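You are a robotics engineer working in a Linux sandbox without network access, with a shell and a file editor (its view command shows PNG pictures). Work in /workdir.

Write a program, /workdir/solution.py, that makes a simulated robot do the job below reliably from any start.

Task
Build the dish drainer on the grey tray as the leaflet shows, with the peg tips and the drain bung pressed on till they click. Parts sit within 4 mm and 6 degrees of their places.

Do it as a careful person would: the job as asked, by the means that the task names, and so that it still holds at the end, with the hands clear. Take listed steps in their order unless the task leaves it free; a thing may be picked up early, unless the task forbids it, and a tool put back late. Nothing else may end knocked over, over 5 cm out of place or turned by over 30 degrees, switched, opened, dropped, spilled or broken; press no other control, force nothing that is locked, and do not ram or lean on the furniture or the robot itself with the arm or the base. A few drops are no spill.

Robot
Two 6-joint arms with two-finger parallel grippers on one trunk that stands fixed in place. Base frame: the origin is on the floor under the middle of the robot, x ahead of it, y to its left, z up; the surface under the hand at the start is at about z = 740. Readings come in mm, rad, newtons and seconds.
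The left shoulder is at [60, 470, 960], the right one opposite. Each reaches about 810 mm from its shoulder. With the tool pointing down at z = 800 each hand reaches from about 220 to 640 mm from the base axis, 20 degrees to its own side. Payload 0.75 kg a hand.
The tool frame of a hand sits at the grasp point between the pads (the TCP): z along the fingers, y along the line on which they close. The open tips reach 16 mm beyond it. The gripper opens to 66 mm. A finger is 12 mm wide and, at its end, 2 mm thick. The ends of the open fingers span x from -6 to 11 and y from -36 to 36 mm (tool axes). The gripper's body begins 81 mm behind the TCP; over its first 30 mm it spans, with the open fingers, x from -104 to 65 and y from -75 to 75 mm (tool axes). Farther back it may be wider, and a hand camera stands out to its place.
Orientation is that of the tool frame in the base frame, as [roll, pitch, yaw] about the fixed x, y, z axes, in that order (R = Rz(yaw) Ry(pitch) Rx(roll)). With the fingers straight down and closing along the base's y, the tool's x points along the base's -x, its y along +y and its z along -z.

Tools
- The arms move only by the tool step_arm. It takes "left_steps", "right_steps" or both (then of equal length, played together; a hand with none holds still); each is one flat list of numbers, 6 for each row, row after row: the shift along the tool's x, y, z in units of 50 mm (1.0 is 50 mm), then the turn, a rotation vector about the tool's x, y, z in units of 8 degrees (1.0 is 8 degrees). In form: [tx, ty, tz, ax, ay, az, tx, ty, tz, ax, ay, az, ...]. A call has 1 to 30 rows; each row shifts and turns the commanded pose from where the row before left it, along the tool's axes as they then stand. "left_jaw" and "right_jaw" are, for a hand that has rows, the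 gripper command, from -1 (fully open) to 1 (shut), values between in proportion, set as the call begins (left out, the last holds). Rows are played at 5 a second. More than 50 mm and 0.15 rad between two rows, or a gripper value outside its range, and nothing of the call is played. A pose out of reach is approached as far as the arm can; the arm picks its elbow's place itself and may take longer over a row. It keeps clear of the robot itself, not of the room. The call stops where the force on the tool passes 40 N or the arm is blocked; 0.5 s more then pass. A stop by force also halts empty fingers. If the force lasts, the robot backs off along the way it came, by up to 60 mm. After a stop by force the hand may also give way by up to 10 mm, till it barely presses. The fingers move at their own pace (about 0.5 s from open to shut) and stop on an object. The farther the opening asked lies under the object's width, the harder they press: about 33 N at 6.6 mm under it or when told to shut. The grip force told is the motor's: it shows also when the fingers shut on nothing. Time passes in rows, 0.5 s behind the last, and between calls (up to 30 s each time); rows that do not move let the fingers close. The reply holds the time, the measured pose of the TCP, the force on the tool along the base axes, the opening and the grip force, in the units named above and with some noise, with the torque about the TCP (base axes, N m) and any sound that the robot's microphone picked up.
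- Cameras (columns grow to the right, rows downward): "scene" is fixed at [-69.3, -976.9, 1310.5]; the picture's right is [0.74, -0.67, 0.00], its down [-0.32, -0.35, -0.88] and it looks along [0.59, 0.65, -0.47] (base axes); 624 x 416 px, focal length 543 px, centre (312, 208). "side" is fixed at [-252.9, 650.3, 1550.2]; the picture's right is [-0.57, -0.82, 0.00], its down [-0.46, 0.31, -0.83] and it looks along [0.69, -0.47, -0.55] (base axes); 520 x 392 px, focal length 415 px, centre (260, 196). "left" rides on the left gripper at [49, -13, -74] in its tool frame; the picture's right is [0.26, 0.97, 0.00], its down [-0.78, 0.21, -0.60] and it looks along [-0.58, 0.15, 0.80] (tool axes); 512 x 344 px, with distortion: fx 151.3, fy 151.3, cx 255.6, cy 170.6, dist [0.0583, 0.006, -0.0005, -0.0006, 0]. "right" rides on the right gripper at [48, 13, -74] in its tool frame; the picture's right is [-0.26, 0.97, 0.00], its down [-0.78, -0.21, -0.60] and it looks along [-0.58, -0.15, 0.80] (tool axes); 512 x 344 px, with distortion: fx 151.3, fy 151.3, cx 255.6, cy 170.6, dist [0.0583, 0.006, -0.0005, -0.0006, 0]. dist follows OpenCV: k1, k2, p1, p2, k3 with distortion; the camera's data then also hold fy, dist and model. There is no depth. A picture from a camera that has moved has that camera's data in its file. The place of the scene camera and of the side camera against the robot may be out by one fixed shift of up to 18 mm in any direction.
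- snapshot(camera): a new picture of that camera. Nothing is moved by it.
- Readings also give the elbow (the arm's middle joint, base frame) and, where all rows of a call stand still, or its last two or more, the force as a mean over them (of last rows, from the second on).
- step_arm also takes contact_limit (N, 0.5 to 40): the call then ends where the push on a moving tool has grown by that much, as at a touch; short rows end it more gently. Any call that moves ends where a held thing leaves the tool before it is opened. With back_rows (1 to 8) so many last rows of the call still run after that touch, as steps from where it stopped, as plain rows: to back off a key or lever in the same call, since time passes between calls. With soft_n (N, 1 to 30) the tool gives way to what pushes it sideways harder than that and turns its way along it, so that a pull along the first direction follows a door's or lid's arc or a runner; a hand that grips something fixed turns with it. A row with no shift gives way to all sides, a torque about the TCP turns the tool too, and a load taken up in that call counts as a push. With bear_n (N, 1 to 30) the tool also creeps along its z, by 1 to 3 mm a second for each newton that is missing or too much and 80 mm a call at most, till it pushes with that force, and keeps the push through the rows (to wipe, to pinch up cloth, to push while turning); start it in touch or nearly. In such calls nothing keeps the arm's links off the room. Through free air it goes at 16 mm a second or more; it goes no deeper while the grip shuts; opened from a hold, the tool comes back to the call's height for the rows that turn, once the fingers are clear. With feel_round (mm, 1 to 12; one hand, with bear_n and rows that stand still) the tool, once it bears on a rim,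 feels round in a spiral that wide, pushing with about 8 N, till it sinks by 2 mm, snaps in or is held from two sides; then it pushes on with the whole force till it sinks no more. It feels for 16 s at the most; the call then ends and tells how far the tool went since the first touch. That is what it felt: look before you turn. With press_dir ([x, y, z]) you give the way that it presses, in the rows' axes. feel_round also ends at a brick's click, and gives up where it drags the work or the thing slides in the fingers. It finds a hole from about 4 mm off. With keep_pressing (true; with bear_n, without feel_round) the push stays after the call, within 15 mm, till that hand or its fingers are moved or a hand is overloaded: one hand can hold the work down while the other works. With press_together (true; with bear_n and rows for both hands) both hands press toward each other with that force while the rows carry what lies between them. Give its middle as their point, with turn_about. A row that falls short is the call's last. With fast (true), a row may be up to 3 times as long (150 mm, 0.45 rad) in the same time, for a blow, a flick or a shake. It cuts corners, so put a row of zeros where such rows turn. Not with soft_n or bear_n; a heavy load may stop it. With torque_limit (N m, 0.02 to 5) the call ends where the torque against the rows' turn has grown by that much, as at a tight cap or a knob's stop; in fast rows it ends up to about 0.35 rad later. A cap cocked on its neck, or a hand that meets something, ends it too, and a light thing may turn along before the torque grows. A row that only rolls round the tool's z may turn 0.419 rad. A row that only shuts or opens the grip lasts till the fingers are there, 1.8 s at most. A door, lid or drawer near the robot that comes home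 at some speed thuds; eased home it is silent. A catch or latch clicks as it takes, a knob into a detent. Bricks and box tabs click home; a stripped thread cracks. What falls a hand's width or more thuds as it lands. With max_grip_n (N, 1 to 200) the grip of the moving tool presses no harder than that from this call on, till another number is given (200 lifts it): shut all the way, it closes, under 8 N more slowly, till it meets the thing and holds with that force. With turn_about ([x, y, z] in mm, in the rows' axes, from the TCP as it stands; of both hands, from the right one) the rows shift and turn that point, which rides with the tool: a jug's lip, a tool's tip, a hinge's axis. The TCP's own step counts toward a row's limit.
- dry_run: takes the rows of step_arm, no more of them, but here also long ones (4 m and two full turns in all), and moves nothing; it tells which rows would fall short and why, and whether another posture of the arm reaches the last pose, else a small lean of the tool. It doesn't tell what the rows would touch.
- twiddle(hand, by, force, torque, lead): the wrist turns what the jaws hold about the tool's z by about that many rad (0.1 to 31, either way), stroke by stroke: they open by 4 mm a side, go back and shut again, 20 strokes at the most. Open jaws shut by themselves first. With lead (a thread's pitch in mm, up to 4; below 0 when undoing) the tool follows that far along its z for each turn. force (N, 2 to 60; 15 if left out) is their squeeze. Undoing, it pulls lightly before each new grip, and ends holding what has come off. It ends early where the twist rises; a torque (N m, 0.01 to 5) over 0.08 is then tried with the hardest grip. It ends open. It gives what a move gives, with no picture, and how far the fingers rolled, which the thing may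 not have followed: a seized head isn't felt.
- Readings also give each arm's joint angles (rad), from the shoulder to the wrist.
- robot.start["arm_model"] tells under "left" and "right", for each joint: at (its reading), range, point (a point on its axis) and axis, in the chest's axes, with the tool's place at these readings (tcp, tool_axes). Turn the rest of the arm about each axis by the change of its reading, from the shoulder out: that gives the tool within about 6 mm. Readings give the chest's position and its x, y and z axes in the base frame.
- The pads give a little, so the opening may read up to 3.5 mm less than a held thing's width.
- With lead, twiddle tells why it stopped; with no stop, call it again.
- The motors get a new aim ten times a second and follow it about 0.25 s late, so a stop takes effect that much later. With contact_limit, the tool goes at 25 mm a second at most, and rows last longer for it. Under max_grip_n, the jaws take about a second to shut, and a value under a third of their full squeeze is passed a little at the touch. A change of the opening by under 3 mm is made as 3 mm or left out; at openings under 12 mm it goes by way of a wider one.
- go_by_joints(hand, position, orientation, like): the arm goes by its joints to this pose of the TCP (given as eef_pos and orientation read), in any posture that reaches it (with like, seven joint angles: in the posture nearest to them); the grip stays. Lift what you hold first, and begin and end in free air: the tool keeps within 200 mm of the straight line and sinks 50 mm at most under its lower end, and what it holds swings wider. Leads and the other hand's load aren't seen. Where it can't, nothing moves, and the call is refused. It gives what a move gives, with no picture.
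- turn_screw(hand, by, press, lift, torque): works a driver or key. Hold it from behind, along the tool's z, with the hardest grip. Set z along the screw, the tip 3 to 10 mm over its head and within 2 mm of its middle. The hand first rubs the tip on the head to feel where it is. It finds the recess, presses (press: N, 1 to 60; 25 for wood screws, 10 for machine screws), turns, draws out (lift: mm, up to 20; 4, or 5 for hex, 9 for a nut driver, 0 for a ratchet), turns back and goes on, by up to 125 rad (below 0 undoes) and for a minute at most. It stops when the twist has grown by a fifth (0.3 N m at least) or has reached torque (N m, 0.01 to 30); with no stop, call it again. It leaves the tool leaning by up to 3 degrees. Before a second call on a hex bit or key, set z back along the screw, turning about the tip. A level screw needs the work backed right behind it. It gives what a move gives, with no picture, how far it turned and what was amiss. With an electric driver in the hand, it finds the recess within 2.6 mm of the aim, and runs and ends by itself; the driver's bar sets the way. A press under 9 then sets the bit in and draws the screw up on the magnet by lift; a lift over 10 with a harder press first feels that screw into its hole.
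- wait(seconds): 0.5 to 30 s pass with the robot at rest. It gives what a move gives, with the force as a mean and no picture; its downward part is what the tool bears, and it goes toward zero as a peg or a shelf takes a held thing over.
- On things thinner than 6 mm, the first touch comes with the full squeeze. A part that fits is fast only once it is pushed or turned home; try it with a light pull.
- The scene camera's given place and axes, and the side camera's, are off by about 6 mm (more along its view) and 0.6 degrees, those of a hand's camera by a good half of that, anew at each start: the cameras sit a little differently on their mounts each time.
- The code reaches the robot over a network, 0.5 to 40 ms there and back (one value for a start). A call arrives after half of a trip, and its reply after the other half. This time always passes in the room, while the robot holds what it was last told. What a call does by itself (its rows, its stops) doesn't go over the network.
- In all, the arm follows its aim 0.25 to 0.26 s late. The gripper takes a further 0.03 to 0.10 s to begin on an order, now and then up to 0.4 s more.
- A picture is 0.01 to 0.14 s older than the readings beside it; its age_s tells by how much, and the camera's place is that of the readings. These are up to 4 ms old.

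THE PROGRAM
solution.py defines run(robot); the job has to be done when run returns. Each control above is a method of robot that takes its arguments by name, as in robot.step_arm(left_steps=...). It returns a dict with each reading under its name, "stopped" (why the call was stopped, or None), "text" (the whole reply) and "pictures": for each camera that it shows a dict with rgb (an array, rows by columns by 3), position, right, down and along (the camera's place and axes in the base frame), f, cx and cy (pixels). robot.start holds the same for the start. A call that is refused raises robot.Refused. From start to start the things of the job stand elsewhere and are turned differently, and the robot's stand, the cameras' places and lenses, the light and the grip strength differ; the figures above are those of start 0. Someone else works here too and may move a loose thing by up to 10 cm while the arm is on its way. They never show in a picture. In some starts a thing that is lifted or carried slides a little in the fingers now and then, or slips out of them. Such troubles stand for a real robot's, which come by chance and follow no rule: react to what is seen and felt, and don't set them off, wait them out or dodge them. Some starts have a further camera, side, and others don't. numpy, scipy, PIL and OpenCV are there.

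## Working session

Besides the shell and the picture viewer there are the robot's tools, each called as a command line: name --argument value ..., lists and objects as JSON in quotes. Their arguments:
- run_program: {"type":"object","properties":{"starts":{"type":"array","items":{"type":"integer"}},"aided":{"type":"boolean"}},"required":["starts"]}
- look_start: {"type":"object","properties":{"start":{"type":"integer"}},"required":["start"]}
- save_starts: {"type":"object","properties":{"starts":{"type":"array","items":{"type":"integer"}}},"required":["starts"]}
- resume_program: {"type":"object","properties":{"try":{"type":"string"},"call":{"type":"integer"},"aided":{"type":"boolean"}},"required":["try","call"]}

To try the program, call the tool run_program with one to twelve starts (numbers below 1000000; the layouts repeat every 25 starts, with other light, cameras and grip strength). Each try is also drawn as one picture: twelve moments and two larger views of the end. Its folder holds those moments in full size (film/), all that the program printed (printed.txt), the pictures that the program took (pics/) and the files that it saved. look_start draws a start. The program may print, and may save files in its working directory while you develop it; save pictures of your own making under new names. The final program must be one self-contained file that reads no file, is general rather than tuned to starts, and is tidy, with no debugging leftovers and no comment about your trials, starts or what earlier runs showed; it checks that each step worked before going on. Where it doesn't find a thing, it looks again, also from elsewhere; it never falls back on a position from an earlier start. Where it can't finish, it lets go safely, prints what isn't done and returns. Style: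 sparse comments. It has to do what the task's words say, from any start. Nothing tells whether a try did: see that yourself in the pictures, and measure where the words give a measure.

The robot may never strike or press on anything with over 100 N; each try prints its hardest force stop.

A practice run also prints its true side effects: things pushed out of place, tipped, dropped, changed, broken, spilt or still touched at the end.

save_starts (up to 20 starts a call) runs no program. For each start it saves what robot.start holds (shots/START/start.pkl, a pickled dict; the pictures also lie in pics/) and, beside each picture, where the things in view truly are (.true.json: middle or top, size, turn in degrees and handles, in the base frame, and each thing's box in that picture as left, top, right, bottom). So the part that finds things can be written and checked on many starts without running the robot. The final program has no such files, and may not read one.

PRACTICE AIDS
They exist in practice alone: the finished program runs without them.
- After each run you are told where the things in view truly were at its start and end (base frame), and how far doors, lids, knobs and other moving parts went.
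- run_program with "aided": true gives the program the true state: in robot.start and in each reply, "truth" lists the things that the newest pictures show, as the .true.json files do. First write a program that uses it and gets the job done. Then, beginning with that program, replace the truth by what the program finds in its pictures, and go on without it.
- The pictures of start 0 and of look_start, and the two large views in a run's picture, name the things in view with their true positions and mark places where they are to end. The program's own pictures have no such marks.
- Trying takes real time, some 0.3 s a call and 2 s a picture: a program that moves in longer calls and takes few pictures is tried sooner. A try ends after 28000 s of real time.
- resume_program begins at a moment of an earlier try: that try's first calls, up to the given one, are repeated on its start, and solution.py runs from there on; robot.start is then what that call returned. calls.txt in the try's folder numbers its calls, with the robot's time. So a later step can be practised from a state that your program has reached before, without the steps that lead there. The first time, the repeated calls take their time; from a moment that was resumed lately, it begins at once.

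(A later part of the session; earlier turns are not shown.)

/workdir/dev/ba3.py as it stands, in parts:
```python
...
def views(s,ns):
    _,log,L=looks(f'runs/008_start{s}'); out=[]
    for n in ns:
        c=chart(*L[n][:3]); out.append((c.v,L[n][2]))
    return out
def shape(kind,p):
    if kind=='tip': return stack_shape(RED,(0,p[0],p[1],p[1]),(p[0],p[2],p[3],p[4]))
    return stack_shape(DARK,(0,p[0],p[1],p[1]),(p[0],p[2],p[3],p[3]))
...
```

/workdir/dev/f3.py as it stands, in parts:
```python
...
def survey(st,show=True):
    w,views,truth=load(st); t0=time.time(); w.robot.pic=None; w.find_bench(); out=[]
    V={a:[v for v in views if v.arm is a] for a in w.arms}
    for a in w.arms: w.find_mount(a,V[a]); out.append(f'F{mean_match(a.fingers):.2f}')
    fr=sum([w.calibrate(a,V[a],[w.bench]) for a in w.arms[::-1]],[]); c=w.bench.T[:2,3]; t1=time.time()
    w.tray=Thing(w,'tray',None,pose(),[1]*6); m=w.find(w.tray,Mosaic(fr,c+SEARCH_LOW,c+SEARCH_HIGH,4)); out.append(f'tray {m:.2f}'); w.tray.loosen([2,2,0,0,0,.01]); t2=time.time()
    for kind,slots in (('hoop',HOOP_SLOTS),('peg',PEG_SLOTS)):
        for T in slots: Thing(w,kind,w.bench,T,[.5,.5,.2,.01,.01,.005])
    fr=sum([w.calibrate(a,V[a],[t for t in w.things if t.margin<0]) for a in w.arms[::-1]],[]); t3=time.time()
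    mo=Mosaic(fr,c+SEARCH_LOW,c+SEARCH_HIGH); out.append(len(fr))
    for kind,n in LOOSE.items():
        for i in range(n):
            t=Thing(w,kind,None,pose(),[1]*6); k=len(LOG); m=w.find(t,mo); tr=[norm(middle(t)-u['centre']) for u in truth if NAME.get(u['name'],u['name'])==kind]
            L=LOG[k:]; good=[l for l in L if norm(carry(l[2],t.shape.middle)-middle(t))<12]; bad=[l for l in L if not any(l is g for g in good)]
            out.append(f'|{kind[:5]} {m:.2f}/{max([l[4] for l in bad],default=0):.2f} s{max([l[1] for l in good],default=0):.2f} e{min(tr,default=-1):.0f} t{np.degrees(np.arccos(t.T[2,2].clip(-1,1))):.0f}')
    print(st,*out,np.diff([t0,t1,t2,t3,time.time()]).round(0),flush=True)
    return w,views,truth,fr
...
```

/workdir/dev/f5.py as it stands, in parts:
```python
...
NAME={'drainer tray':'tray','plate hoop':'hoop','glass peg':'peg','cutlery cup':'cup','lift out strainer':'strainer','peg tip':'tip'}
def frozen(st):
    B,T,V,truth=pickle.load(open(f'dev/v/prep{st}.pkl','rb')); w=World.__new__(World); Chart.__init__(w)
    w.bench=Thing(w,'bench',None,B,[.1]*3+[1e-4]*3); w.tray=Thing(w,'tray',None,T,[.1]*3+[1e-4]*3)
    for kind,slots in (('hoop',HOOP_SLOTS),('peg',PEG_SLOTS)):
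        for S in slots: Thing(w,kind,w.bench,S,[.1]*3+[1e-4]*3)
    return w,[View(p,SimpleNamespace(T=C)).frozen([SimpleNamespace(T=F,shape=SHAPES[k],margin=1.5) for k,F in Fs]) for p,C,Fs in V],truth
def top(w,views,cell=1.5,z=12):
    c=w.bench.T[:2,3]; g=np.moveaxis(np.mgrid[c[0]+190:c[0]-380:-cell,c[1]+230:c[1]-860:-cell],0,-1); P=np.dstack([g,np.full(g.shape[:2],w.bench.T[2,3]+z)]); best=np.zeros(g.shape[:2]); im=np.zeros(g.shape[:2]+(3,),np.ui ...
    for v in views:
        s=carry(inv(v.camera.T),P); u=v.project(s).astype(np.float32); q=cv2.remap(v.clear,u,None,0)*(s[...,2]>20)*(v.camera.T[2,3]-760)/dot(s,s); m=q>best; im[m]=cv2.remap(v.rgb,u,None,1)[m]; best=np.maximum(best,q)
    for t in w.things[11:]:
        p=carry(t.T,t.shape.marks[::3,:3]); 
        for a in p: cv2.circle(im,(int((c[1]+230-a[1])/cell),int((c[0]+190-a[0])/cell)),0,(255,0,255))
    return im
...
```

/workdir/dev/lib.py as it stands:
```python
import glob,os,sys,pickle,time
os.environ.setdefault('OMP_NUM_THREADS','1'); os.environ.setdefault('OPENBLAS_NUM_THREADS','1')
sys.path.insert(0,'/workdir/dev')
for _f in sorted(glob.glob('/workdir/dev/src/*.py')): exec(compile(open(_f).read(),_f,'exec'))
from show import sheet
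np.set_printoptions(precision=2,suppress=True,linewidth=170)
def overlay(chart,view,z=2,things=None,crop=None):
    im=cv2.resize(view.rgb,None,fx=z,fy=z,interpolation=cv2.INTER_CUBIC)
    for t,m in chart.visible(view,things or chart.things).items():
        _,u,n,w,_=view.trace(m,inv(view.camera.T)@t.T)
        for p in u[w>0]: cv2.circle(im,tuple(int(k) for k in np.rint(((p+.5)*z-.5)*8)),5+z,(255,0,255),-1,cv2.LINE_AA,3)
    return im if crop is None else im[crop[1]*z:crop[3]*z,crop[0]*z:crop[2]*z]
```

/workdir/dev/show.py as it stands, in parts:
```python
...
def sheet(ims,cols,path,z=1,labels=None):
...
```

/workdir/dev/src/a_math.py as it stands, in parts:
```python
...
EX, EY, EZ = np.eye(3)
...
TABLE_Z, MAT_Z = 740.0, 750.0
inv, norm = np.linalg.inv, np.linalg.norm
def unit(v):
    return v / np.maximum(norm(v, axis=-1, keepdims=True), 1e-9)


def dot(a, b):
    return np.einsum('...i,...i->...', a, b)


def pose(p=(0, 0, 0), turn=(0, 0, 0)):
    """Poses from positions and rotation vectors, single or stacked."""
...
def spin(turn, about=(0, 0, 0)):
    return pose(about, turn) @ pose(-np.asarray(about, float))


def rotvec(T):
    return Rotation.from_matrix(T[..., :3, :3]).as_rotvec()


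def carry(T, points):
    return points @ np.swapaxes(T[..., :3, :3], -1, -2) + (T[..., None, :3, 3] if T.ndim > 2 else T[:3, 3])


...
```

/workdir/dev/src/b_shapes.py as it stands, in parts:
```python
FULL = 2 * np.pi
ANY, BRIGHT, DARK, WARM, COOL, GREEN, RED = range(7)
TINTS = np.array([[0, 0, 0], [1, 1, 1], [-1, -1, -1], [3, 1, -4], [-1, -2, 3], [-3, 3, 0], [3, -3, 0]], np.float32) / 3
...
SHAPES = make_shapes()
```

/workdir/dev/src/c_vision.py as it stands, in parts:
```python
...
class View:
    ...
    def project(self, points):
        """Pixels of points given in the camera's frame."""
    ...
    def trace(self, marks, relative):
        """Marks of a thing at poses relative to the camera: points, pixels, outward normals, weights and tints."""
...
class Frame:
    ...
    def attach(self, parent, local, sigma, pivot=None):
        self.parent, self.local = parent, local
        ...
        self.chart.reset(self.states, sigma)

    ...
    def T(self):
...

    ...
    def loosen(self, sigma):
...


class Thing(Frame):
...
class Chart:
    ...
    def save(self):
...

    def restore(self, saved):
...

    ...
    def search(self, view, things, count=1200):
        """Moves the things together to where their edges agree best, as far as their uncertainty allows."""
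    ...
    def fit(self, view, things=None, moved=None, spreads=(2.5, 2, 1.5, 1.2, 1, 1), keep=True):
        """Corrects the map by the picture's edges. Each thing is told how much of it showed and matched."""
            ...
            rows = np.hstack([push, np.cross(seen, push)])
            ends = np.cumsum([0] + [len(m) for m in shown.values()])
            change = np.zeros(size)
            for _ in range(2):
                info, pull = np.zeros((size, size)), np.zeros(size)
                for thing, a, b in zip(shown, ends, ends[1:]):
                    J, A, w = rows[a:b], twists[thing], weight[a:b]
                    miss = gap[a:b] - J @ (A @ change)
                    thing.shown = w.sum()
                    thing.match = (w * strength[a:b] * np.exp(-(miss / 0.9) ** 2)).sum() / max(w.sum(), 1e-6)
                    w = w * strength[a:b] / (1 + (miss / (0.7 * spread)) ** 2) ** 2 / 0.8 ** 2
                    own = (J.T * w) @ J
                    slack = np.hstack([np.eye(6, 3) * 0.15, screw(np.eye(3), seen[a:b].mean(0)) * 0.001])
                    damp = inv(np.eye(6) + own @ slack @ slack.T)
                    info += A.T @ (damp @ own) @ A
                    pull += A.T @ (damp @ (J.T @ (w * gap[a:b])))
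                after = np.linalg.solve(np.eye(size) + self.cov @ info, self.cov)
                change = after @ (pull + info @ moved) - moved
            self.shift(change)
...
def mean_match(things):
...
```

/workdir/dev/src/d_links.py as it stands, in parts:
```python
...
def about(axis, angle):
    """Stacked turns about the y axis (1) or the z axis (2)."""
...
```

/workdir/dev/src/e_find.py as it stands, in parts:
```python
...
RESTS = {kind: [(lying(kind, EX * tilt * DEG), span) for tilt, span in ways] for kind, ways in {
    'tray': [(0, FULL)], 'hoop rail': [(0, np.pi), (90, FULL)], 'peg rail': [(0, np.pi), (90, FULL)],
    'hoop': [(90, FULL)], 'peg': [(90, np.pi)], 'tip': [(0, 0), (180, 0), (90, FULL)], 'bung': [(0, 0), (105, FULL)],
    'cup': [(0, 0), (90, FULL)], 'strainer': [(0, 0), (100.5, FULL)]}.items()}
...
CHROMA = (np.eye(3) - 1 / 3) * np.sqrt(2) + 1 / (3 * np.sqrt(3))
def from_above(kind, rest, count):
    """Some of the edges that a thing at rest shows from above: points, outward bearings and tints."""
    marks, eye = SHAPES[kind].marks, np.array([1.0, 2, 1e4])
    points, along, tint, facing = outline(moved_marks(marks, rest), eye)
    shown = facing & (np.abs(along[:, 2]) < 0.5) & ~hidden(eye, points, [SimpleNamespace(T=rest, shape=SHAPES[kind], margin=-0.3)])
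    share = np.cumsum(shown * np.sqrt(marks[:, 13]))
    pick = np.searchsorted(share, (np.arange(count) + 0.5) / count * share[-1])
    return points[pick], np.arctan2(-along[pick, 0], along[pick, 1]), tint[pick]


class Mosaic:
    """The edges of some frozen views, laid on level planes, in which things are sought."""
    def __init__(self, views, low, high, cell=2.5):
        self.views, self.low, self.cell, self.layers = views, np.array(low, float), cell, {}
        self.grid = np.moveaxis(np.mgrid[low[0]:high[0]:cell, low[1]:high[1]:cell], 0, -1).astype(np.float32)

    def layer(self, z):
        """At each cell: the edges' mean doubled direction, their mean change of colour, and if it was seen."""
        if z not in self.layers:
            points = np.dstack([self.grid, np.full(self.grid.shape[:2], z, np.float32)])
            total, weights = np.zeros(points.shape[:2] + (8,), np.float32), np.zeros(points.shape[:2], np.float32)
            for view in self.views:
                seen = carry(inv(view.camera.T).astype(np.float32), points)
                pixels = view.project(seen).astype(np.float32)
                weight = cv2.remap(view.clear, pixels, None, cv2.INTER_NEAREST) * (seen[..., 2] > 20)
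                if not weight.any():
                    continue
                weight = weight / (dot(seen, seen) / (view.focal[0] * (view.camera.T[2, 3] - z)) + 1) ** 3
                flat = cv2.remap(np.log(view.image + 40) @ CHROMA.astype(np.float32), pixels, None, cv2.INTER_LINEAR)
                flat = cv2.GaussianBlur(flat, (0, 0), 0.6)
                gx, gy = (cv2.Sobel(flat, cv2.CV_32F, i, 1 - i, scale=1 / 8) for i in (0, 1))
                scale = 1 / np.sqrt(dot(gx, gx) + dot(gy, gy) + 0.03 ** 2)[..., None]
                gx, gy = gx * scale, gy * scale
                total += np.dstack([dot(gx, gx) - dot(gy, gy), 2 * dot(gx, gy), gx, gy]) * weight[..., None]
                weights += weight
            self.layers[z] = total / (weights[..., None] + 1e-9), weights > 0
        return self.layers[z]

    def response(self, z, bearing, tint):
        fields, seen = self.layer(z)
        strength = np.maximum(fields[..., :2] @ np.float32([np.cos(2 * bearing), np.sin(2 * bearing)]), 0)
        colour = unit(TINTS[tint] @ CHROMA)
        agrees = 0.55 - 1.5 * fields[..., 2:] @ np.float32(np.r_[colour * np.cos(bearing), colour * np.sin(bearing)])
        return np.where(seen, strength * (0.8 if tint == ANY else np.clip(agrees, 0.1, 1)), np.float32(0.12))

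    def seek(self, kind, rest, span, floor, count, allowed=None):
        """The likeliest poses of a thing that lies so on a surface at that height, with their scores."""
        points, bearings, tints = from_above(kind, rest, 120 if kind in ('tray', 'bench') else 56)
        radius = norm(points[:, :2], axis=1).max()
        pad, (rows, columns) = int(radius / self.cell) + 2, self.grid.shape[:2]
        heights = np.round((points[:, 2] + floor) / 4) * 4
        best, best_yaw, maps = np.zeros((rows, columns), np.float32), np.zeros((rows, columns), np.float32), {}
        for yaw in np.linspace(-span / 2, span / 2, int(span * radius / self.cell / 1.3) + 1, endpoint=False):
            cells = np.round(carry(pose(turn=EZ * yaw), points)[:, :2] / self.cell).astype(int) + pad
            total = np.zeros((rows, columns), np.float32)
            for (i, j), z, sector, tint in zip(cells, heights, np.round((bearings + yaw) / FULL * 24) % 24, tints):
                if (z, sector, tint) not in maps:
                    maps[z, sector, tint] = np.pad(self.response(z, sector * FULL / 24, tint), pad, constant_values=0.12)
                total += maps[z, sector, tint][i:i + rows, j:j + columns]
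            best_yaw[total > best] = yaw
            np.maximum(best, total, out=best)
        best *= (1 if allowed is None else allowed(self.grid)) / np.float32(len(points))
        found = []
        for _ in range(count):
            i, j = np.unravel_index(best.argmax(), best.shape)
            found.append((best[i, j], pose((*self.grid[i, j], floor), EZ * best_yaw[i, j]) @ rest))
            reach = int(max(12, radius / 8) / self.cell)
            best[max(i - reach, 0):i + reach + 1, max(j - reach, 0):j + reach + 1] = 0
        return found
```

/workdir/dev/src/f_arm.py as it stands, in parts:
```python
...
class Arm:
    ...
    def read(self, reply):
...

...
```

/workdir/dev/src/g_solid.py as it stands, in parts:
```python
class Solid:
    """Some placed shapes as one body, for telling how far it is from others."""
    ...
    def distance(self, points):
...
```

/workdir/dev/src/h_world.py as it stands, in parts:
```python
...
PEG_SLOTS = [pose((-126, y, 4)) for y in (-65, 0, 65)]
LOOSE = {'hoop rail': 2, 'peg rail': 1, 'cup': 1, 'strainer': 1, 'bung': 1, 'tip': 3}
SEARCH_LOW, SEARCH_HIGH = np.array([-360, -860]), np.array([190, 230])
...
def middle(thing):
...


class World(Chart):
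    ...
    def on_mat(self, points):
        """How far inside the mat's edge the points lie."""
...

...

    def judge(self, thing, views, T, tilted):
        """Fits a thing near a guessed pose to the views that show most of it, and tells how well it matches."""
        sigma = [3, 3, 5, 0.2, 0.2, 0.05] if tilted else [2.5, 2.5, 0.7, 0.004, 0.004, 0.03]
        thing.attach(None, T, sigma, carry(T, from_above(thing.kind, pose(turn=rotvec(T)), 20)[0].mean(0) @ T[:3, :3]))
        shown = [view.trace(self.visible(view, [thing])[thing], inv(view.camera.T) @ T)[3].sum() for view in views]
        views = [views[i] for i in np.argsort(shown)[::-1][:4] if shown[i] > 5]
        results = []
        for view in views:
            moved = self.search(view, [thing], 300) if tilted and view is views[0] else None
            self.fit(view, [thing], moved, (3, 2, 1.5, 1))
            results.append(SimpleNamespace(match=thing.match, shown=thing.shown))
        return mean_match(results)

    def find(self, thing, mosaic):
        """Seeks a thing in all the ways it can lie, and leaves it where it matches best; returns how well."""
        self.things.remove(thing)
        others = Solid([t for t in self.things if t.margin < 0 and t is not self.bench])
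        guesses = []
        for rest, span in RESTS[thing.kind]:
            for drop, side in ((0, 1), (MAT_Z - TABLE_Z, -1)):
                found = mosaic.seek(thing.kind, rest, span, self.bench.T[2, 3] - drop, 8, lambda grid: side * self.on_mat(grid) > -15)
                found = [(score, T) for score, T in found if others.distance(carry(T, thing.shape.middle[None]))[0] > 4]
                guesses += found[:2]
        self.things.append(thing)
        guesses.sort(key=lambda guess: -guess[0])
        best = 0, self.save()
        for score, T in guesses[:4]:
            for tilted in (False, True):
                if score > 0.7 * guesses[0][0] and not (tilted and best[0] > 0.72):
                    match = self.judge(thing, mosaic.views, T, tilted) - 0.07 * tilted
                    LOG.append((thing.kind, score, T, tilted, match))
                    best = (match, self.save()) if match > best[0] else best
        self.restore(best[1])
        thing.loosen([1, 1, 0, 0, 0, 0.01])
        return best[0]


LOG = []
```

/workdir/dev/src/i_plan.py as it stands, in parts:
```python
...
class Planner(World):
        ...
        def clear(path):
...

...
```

View /workdir/dev/v/a.png

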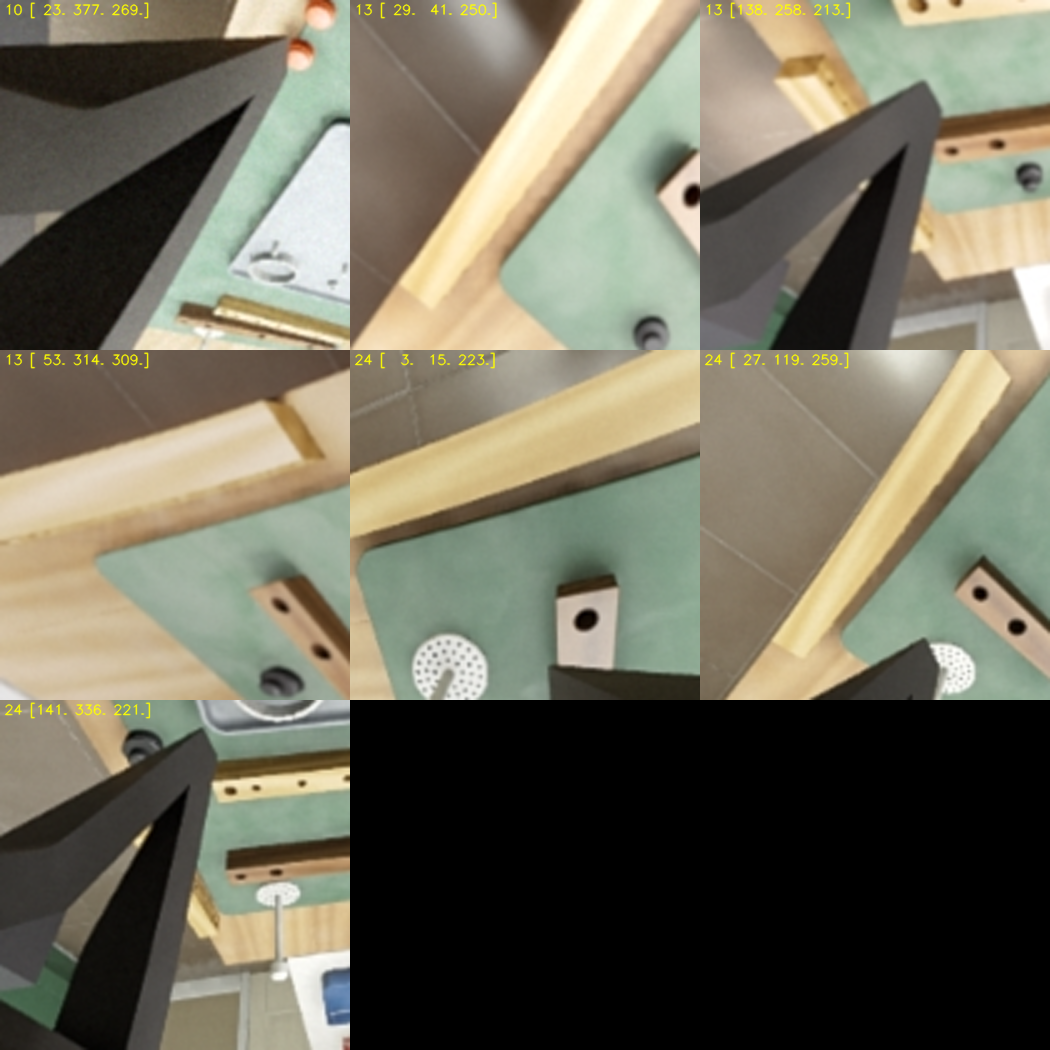

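```bash
cd /workdir && python - <<'E'
p='dev/src/c_vision.py'; s=open(p).read()
s=s.replace("""                    thing.shown = w.sum()
                    thing.match = (w * strength[a:b] * np.exp(-(miss / 0.9) ** 2)).sum() / max(w.sum(), 1e-6)
""","""                    thing.shown, ways = w.sum(), w[:, None] * shown[thing][:, 3:6] ** 2
                    ways *= (ways.sum(0) + 3) ** -0.5
                    thing.match = (strength[a:b] * np.exp(-(miss / 0.9) ** 2)) @ ways.sum(1) / max(ways.sum(), 1e-6)
""")
open(p,'w').write(s)

p='dev/src/e_find.py'; s=open(p).read()
s=s.replace("'hoop rail': [(0, np.pi), (90, FULL)], 'peg rail': [(0, np.pi), (90, FULL)],","'hoop rail': [(0, np.pi), (90, np.pi)], 'peg rail': [(0, np.pi), (90, np.pi)],")
s=s.replace("'bung': [(0, 0), (105, FULL)]","'bung': [(0, 0), (180, 0), (90, FULL)]")
s=s.replace("""        self.views, self.low, self.cell, self.layers = views, np.array(low, float), cell, {}""","""        self.views, self.cell, self.layers, self.guesses = views, cell, {}, {}""")
a=s.index("    def response"); b=s.index("    def seek")
s=s[:a]+'''    def response(self, z, bearing, tint):
        fields, seen = self.layer(z)
        strength = np.maximum(fields[..., :2] @ np.float32([np.cos(2 * bearing), np.sin(2 * bearing)]), 0)
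        colour = unit(TINTS[tint] @ CHROMA)
        slope = fields[..., 2:].reshape(seen.shape + (2, 6))[..., :3 + 3 * (tint in (RED, DARK))][..., -3:]
        agrees = -np.einsum('...ij,ij->...', slope, np.float32(np.outer([np.cos(bearing), np.sin(bearing)], colour)))
        strength = np.maximum(agrees, 0) if tint in (RED, DARK) else strength * (0.8 if tint == ANY else np.clip(0.55 + 1.5 * agrees, 0.1, 1))
        return np.where(seen, strength, np.float32(0.12))

'''+s[b:]
s=s.replace("""                scale = 1 / np.sqrt(dot(gx, gx) + dot(gy, gy) + 0.03 ** 2)[..., None]
                gx, gy = gx * scale, gy * scale
                total += np.dstack([dot(gx, gx) - dot(gy, gy), 2 * dot(gx, gy), gx, gy]) * weight[..., None]
""","""                xx, yy = dot(gx, gx)[..., None], dot(gy, gy)[..., None]
                faint, bold = (1 / np.sqrt(xx + yy + floor ** 2) for floor in (0.03, 0.2))
                total += np.dstack([(xx - yy) * faint ** 2, 2 * dot(gx, gy)[..., None] * faint ** 2,
                                    gx * faint, gx * bold, gy * faint, gy * bold]) * weight[..., None]
""").replace("points.shape[:2] + (8,)","points.shape[:2] + (14,)")
open(p,'w').write(s)

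p='dev/src/h_world.py'; s=open(p).read()
a=s.index("    def judge")
s=s[:a]+'''    def judge(self, thing, views, T, tilted):
        """Fits a thing near a guessed pose to the views that show most of it, and tells how well it matches."""
        sigma = [4, 4, 5, 0.2, 0.2, 0.05] if tilted else [2.5, 2.5, 0.7, 0.004, 0.004, 0.03]
        thing.attach(None, T, sigma, carry(T, from_above(thing.kind, pose(turn=rotvec(T)), 20)[0].mean(0) @ T[:3, :3]))
        shown = []
        for view in views:
            _, pixels, _, weight, _ = view.trace(thing.shape.marks[::2], inv(view.camera.T) @ T)
            shown.append(weight[weight > 0] @ view.clear[tuple(pixels[weight > 0].astype(int).T[::-1])])
        results = []
        for view in [views[i] for i in np.argsort(shown)[::-1][:4] if shown[i] > 2]:
            moved = self.search(view, [thing], 900) if tilted and not results else None
            self.fit(view, [thing], moved, (3, 2, 1.5, 1))
            results.append(SimpleNamespace(match=thing.match, shown=thing.shown))
        return mean_match(results)

    def guesses(self, kind, mosaic):
        """Poses in which the mosaic may show a thing of that kind, the likeliest first."""
        if kind not in mosaic.guesses:
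            found = []
            for number, (rest, span) in enumerate(RESTS[kind]):
                for drop, side in ((0, 1), (MAT_Z - TABLE_Z, -1)):
                    peaks = mosaic.seek(kind, rest, span, self.bench.T[2, 3] - drop, 14, lambda grid: side * self.on_mat(grid) > -15)
                    found.append([(score - 0.06 * (number > 0), self.top_outward(kind, T)) for score, T in peaks if score > 0])
            mosaic.guesses[kind] = found
        others = Solid([t for t in self.things if t.margin < 0 and t is not self.bench])
        spine = SHAPES[kind].middle + np.linspace(-70, 70, 5)[:, None] * EX * ('rail' in kind)
        free = [[(score, T) for score, T in peaks if others.distance(carry(T, spine)).min() > 4] for peaks in mosaic.guesses[kind]]
        return [T for _, T in sorted(((score - 0.03 * rank, T) for peaks in free for rank, (score, T) in enumerate(peaks)), key=lambda pair: -pair[0])]

    def top_outward(self, kind, T):
        """A rail on its side is taken to have rolled off the mat."""
        flipped = 'rail' in kind and np.diff(self.on_mat(carry(T, np.outer([-20, 40], EZ))))[0] > 1
        return T @ spin(EX * np.pi, SHAPES[kind].middle) if flipped and T[2, 2] < 0.5 else T

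    def find(self, thing, mosaic):
        """Seeks a thing in all the ways it can lie, and leaves it where it matches best; returns how well."""
        self.things.remove(thing)
        guesses = self.guesses(thing.kind, mosaic)[:10]
        self.things.append(thing)
        best, ranks = (0, self.save()), []
        for tilted in (False, True):
            for i in np.argsort(ranks)[:5] if tilted else range(len(guesses)):
                if best[0] < 0.64 or i < 2 and not tilted:
                    match = self.judge(thing, mosaic.views, guesses[i], tilted) - 0.05 * tilted
                    ranks.append(0.03 * i - match)
                    LOG.append((thing.kind, i, guesses[i], tilted, match))
                    best = (match, self.save()) if match > best[0] else best
        self.restore(best[1])
        thing.loosen([1, 1, 0, 0, 0, 0.01])
        return best[0]


LOG = []
'''
s=s.replace("LOOSE = {'hoop rail': 2, 'peg rail': 1, 'cup': 1, 'strainer': 1, 'bung': 1, 'tip': 3}","LOOSE = {'cup': 1, 'strainer': 1, 'peg rail': 1, 'hoop rail': 2, 'tip': 3, 'bung': 1}")
open(p,'w').write(s)
E
cat > dev/f6.py <<'E'
from f5 import *
for st in map(int,sys.argv[1:]):
    w,V,truth=frozen(st); c=w.bench.T[:2,3]; mo=Mosaic(V,c+SEARCH_LOW,c+SEARCH_HIGH); out=[]; t0=time.time()
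    for kind,n in LOOSE.items():
        for i in range(n):
            t=Thing(w,kind,None,pose(),[1]*6); k=len(LOG); m=w.find(t,mo); tr=[norm(middle(t)-u['centre']) for u in truth if NAME.get(u['name'],u['name'])==kind]
            L=LOG[k:]; b=max(L,key=lambda l:l[4]); bad=[l for l in L if norm(carry(l[2],t.shape.middle)-middle(t))>20]
            out.append(f'|{kind[:3]} {m*100:.0f}/{100*max([l[4] for l in bad],default=0):.0f} #{b[1]}'+(f' e{min(tr):.0f}' if kind not in('tip','bung') and min(tr)>14 else '')+(f' t{np.degrees(np.arccos(t.T[2,2].clip(-1,1))):.0f}' if t.T[2,2]<.995 else ''))
    print(st,*out,round(time.time()-t0),flush=True); cv2.imwrite(f'dev/v/t{st}.png',top(w,V,2)[...,::-1])
E
(python dev/f6.py 0 1 7 10 12 13 > /tmp/a.txt &  python dev/f6.py 16 17 18 19 21 24 > /tmp/b.txt; wait; cat /tmp/a.txt /tmp/b.txt)
```

```text
0 |cup 69/0 #0 |str 51/31 #0 |peg 81/0 #0 |hoo 80/0 #0 |hoo 85/37 #1 |tip 77/63 #0 |tip 78/0 #1 |tip 76/37 #0 |bun 53/32 #5 25
1 |cup 62/23 #0 |str 60/37 #0 |peg 77/35 #0 |hoo 74/38 #4 |hoo 70/38 #7 |tip 68/63 #0 |tip 72/63 #1 |tip 64/30 #0 |bun 32/32 #7 t90 29
7 |cup 37/29 #2 |str 53/28 #0 |peg 74/0 #0 |hoo 78/0 #0 |hoo 78/37 #4 |tip 75/72 #1 |tip 72/68 #0 |tip 68/0 #0 |bun 54/33 #3 28
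10 |cup 68/35 #0 |str 60/31 #0 |peg 77/0 #0 |hoo 75/47 #0 |hoo 47/42 #0 e119 t90 |tip 64/63 #2 |tip 63/56 #0 |tip 62/56 #4 t177 |bun 51/26 #1 t26 33
12 |cup 72/0 #0 |str 59/34 #0 |peg 74/31 #0 |hoo 77/0 #1 |hoo 74/0 #1 |tip 69/67 #0 |tip 67/44 #0 |tip 66/0 #0 |bun 52/34 #1 29
13 |cup 52/23 #0 |str 52/34 #0 |peg 77/0 #0 |hoo 80/21 #7 |hoo 21/21 #1 e52 t86 |tip 70/42 #0 |tip 69/60 #4 |tip 60/37 #0 |bun 42/39 #1 t11 46
16 |cup 69/25 #2 t20 |str 62/31 #0 |peg 75/15 #0 |hoo 32/32 #1 e188 t90 |hoo 44/31 #4 e463 t83 |tip 68/28 #0 |tip 72/0 #1 |tip 36/26 #9 t90 |bun 31/29 #9 t180 35
17 |cup 37/28 #4 e17 |str 60/32 #0 |peg 76/26 #0 |hoo 83/0 #0 |hoo 89/0 #0 |tip 61/60 #3 |tip 60/57 #1 |tip 58/43 #1 t180 |bun 54/29 #0 t24 32
18 |cup 57/30 #0 |str 54/32 #0 |peg 75/0 #0 |hoo 70/61 #1 |hoo 64/0 #0 |tip 70/0 #0 |tip 67/0 #0 |tip 43/40 #4 t90 |bun 52/31 #0 30
19 |cup 66/0 #0 |str 59/33 #0 |peg 80/0 #0 |hoo 83/0 #0 |hoo 80/0 #0 |tip 66/62 #3 |tip 62/61 #1 |tip 61/40 #0 |bun 66/0 #0 30
21 |cup 68/29 #1 t17 |str 59/34 #0 |peg 87/0 #0 |hoo 90/29 #0 |hoo 60/49 #1 t89 |tip 68/67 #0 |tip 67/65 #1 |tip 65/0 #0 |bun 59/36 #0 39
24 |cup 70/0 #0 |str 57/25 #0 |peg 83/14 #0 |hoo 91/45 #0 |hoo 45/34 #0 t90 |tip 65/0 #0 |tip 61/60 #1 |tip 60/33 #0 |bun 64/33 #1 46
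```

```bash
cd /workdir && cat > dev/z6.py <<'E'
from f5 import *
ims=[];lab=[]
def near(st,c,r,n,T=None,kind=None):
    w,V,truth=frozen(st); out=[]
    if isinstance(c,str):
        t=[t for t in truth if NAME.get(t['name'],t['name'])==c][0]; print(st,t['centre'],t['yaw'],t['tilt'],w.bench.T[:3,3]); c=np.array(t['centre'],float)
    else: c=carry(w.bench.T,np.array(c,float))
    for v in V:
        s=carry(inv(v.camera.T),c); u=v.project(s).astype(int)
        if s[2]>30 and (u>3).all() and (u<v.size-3).all() and v.clear[u[1],u[0]]:
            u=np.clip(u,r,v.size-r-1); out.append((norm(s),cv2.resize(v.rgb[u[1]-r:u[1]+r,u[0]-r:u[0]+r],(260,260),interpolation=cv2.INTER_CUBIC)))
    out.sort(key=lambda o:o[0])
    for o in out[:n]: ims.append(o[1]); lab.append(f'{st} {o[0]:.0f}')
near(16,'hoop rail',80,3); near(7,'cup',45,2); near(17,'cup',45,2); near(1,(-240,-650,8),25,3); near(16,(-215,-680,8),25,2)
sheet(ims,6,'dev/v/a.png',labels=lab)
E
python dev/z6.py
```

```text
16 [410.0, -468.0, 761.0] -1.0 0 [505.14  49.57 751.78]
7 [656.0, -667.0, 781.0] 138.0 15 [560.45  53.78 750.5 ]
17 [655.0, -645.0, 781.0] 106.0 15 [567.32  56.46 751.5 ]
```

View /workdir/dev/v/a.png

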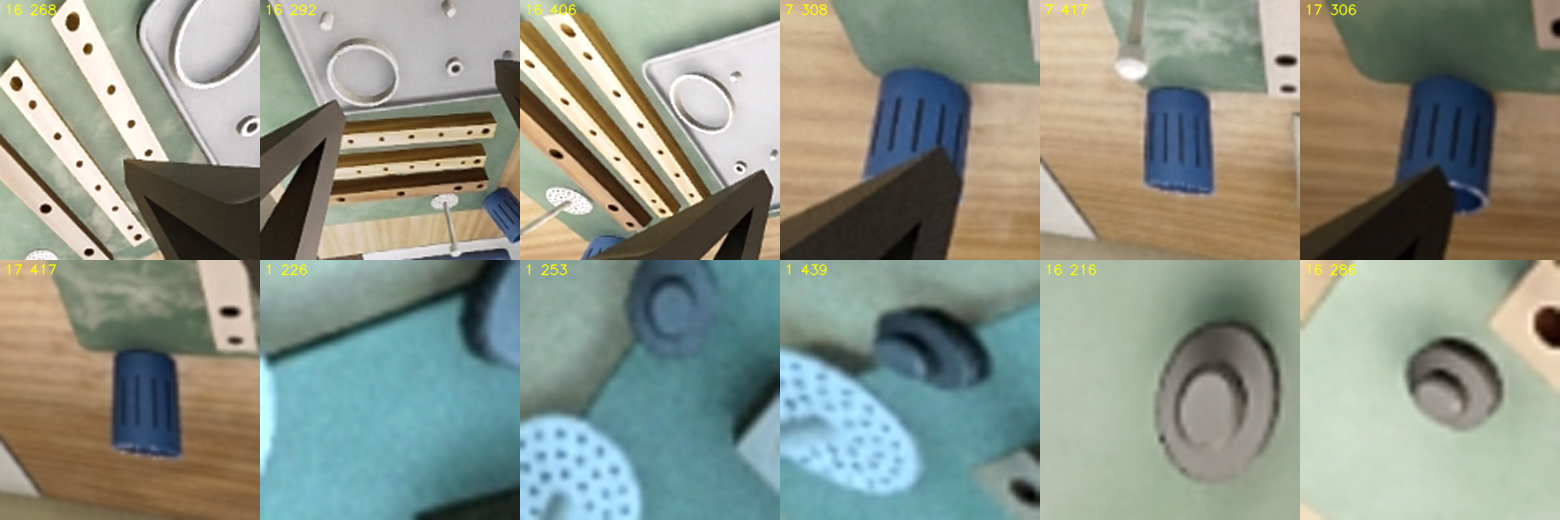

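```bash
cd /workdir && cat > dev/z7.py <<'E'
from f5 import *
w,V,truth=frozen(16); c=w.bench.T[:2,3]; mo=Mosaic(V,c+SEARCH_LOW,c+SEARCH_HIGH)
print([t['centre'] for t in truth if 'rail' in t['name']])
w.guesses('hoop rail',mo)
for p in mo.guesses['hoop rail']: print([(round(float(s),2),*T[:2,3].round().astype(int).tolist(),int(np.degrees(np.arctan2(T[1,0],T[0,0])))) for s,T in p[:7]])
pts,b,t=from_above('hoop rail',RESTS['hoop rail'][0][0],56); print(t,pts[:,2])
f,seen=mo.layer(772.0); ims=[]
for bearing in (np.pi/2,-np.pi/2):
    for tint in (WARM,BRIGHT): ims.append(np.dstack([mo.response(772.0,bearing,tint)[::-1,::-1][:,200:]*255]*3).astype(np.uint8))
sheet(ims,4,'dev/v/a.png',z=1.5)
E
python dev/z7.py
```

```text
[[410.0, -468.0, 761.0], [410.0, -524.0, 761.0], [409.0, -582.0, 762.0]]
[(0.45, 418, -445, 0), (0.44, 403, -445, 0), (0.44, 418, -523, 0), (0.41, 440, -445, 0), (0.41, 418, -465, 0), (0.4, 388, -445, 0), (0.4, 248, -18, 88)]
[(0.42, 250, -373, 88), (0.4, 645, -270, -78), (0.4, 248, -413, 88), (0.39, 245, -8, 88), (0.39, 250, -388, 88), (0.39, 640, -243, -78), (0.39, 245, -25, -90)]
[(0.63, 415, -434, 0), (0.59, 398, -434, 0), (0.58, 433, -434, 0), (0.55, 450, -434, 0), (0.53, 378, -434, 0), (0.52, 259, -16, 88), (0.51, 254, -593, 88)]
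[(0.56, 261, -373, 88), (0.54, 261, -391, 88), (0.53, 261, -356, 88), (0.52, 256, -18, 88), (0.51, 261, -340, -90), (0.5, 259, -408, 88), (0.5, 256, -35, -90)]
[3 3 3 3 3 3 3 3 3 3 3 3 3 3 3 3 3 3 3 3 3 3 3 3 3 3 3 3 3 3 3 3 3 3 3 1 1 1 1 1 1 1 1 1 1 1 1 1 1 1 1 1 1 1 1 1] [22. 22. 22. 22. 22. 22. 22. 22. 22. 22. 22. 22. 22. 22. 22. 22. 22. 22. 22. 22. 22. 22. 22. 22. 22. 22. 22. 22. 22. 22. 22. 22. 22. 22. 22. 22. 22. 22. 22. 22. 22. 22.
 22. 22. 22. 22. 22. 22. 22. 22. 22. 22. 22. 22. 22. 22.]
```

View /workdir/dev/v/a.png

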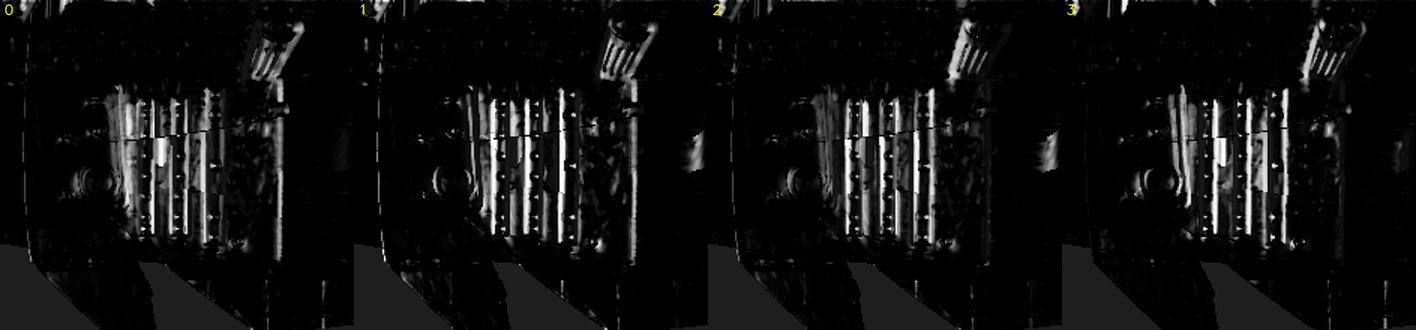

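```bash
cd /workdir && python - <<'E'
p='dev/src/e_find.py'; s=open(p).read()
s=s.replace("""    share = np.cumsum(shown * np.sqrt(marks[:, 13]))
""","""    ways = (shown * np.sqrt(marks[:, 13]))[:, None] * along[:, :2] ** 2
    share = np.cumsum(ways @ ways.sum(0) ** -0.5)
""")
s=s.replace("np.arctan2(-along[pick, 0], along[pick, 1]), tint[pick]","np.arctan2(-along[pick, 0], along[pick, 1]), np.where('rail' in kind, BRIGHT, tint[pick])")
s=s.replace("""            reach = int(max(12, radius / 8) / self.cell)
            best[max(i - reach, 0):i + reach + 1, max(j - reach, 0):j + reach + 1] = 0
""","""            near = (self.grid - self.grid[i, j]) @ about(2, best_yaw[i, j])[:2, :2]
            best[(np.abs(near) < np.maximum(np.abs(points[:, :2]).max(0) * 0.6, 12)).all(-1)] = 0
""")
s=s.replace("3 + 3 * (tint in (RED, DARK))","3 + 3 * (tint == RED)").replace("if tint in (RED, DARK) else","if tint == RED else")
open(p,'w').write(s)
p='dev/src/h_world.py'; s=open(p).read()
s=s.replace("drop, 14, lambda","drop, 10, lambda")
open(p,'w').write(s)
E
(python dev/f6.py 0 1 7 10 12 13 > /tmp/a.txt &  python dev/f6.py 16 17 18 19 21 24 > /tmp/b.txt; wait; cat /tmp/a.txt /tmp/b.txt)
```

```text
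0 |cup 69/0 #0 |str 51/30 #0 |peg 81/0 #0 |hoo 66/59 #1 t90 |hoo 84/0 #1 |tip 77/63 #0 |tip 78/0 #1 |tip 76/25 #0 |bun 56/34 #3 44
1 |cup 62/24 #0 |str 60/38 #0 |peg 77/32 #0 |hoo 74/0 #1 |hoo 70/0 #1 |tip 68/63 #0 |tip 72/63 #1 |tip 64/48 #0 |bun 28/28 #0 t13 48
7 |cup 37/30 #0 |str 53/28 #0 |peg 74/0 #0 |hoo 78/63 #2 |hoo 78/0 #1 |tip 75/72 #1 |tip 72/68 #0 |tip 68/0 #0 |bun 53/34 #1 47
10 |cup 68/23 #0 |str 60/31 #0 |peg 79/0 #0 |hoo 75/0 #1 |hoo 65/25 #0 t90 |tip 66/0 #0 |tip 64/56 #0 |tip 56/34 #0 |bun 43/25 #2 t180 37
12 |cup 72/0 #0 |str 59/31 #0 |peg 74/0 #0 |hoo 67/64 #1 t90 |hoo 90/0 #1 |tip 69/67 #0 |tip 67/44 #0 |tip 66/0 #0 |bun 52/34 #1 30
13 |cup 52/24 #0 |str 52/34 #0 |peg 77/0 #0 |hoo 66/32 #1 t90 |hoo 32/22 #0 t90 |tip 70/42 #0 |tip 69/60 #4 |tip 60/37 #0 |bun 41/30 #0 t10 41
16 |cup 69/28 #2 t20 |str 62/28 #0 |peg 75/0 #0 |hoo 69/63 #3 |hoo 63/45 #1 |tip 68/28 #0 |tip 72/0 #1 |tip 67/29 #0 |bun 40/29 #9 t171 52
17 |cup 37/31 #1 e17 |str 60/28 #0 |peg 76/0 #0 |hoo 75/68 #1 t90 |hoo 83/0 #1 |tip 61/60 #3 |tip 60/57 #1 |tip 58/26 #1 t179 |bun 54/26 #0 t24 53
18 |cup 57/23 #0 |str 54/26 #0 |peg 75/0 #0 |hoo 70/48 #0 |hoo 64/0 #1 |tip 70/0 #0 |tip 67/0 #0 |tip 43/40 #5 t90 |bun 52/31 #0 46
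19 |cup 66/0 #0 |str 59/33 #0 |peg 80/0 #0 |hoo 83/0 #1 |hoo 80/0 #0 |tip 66/62 #4 |tip 62/61 #1 |tip 61/29 #0 |bun 66/0 #0 39
21 |cup 68/33 #1 t17 |str 59/34 #0 |peg 87/0 #0 |hoo 66/46 #1 t90 |hoo 49/40 #0 |tip 68/67 #0 |tip 67/65 #1 |tip 65/0 #0 |bun 62/41 #1 38
24 |cup 70/0 #0 |str 57/27 #0 |peg 83/0 #0 |hoo 91/0 #1 |hoo 45/32 #0 t90 |tip 65/0 #0 |tip 61/60 #1 |tip 60/33 #0 |bun 65/0 #2 37
```

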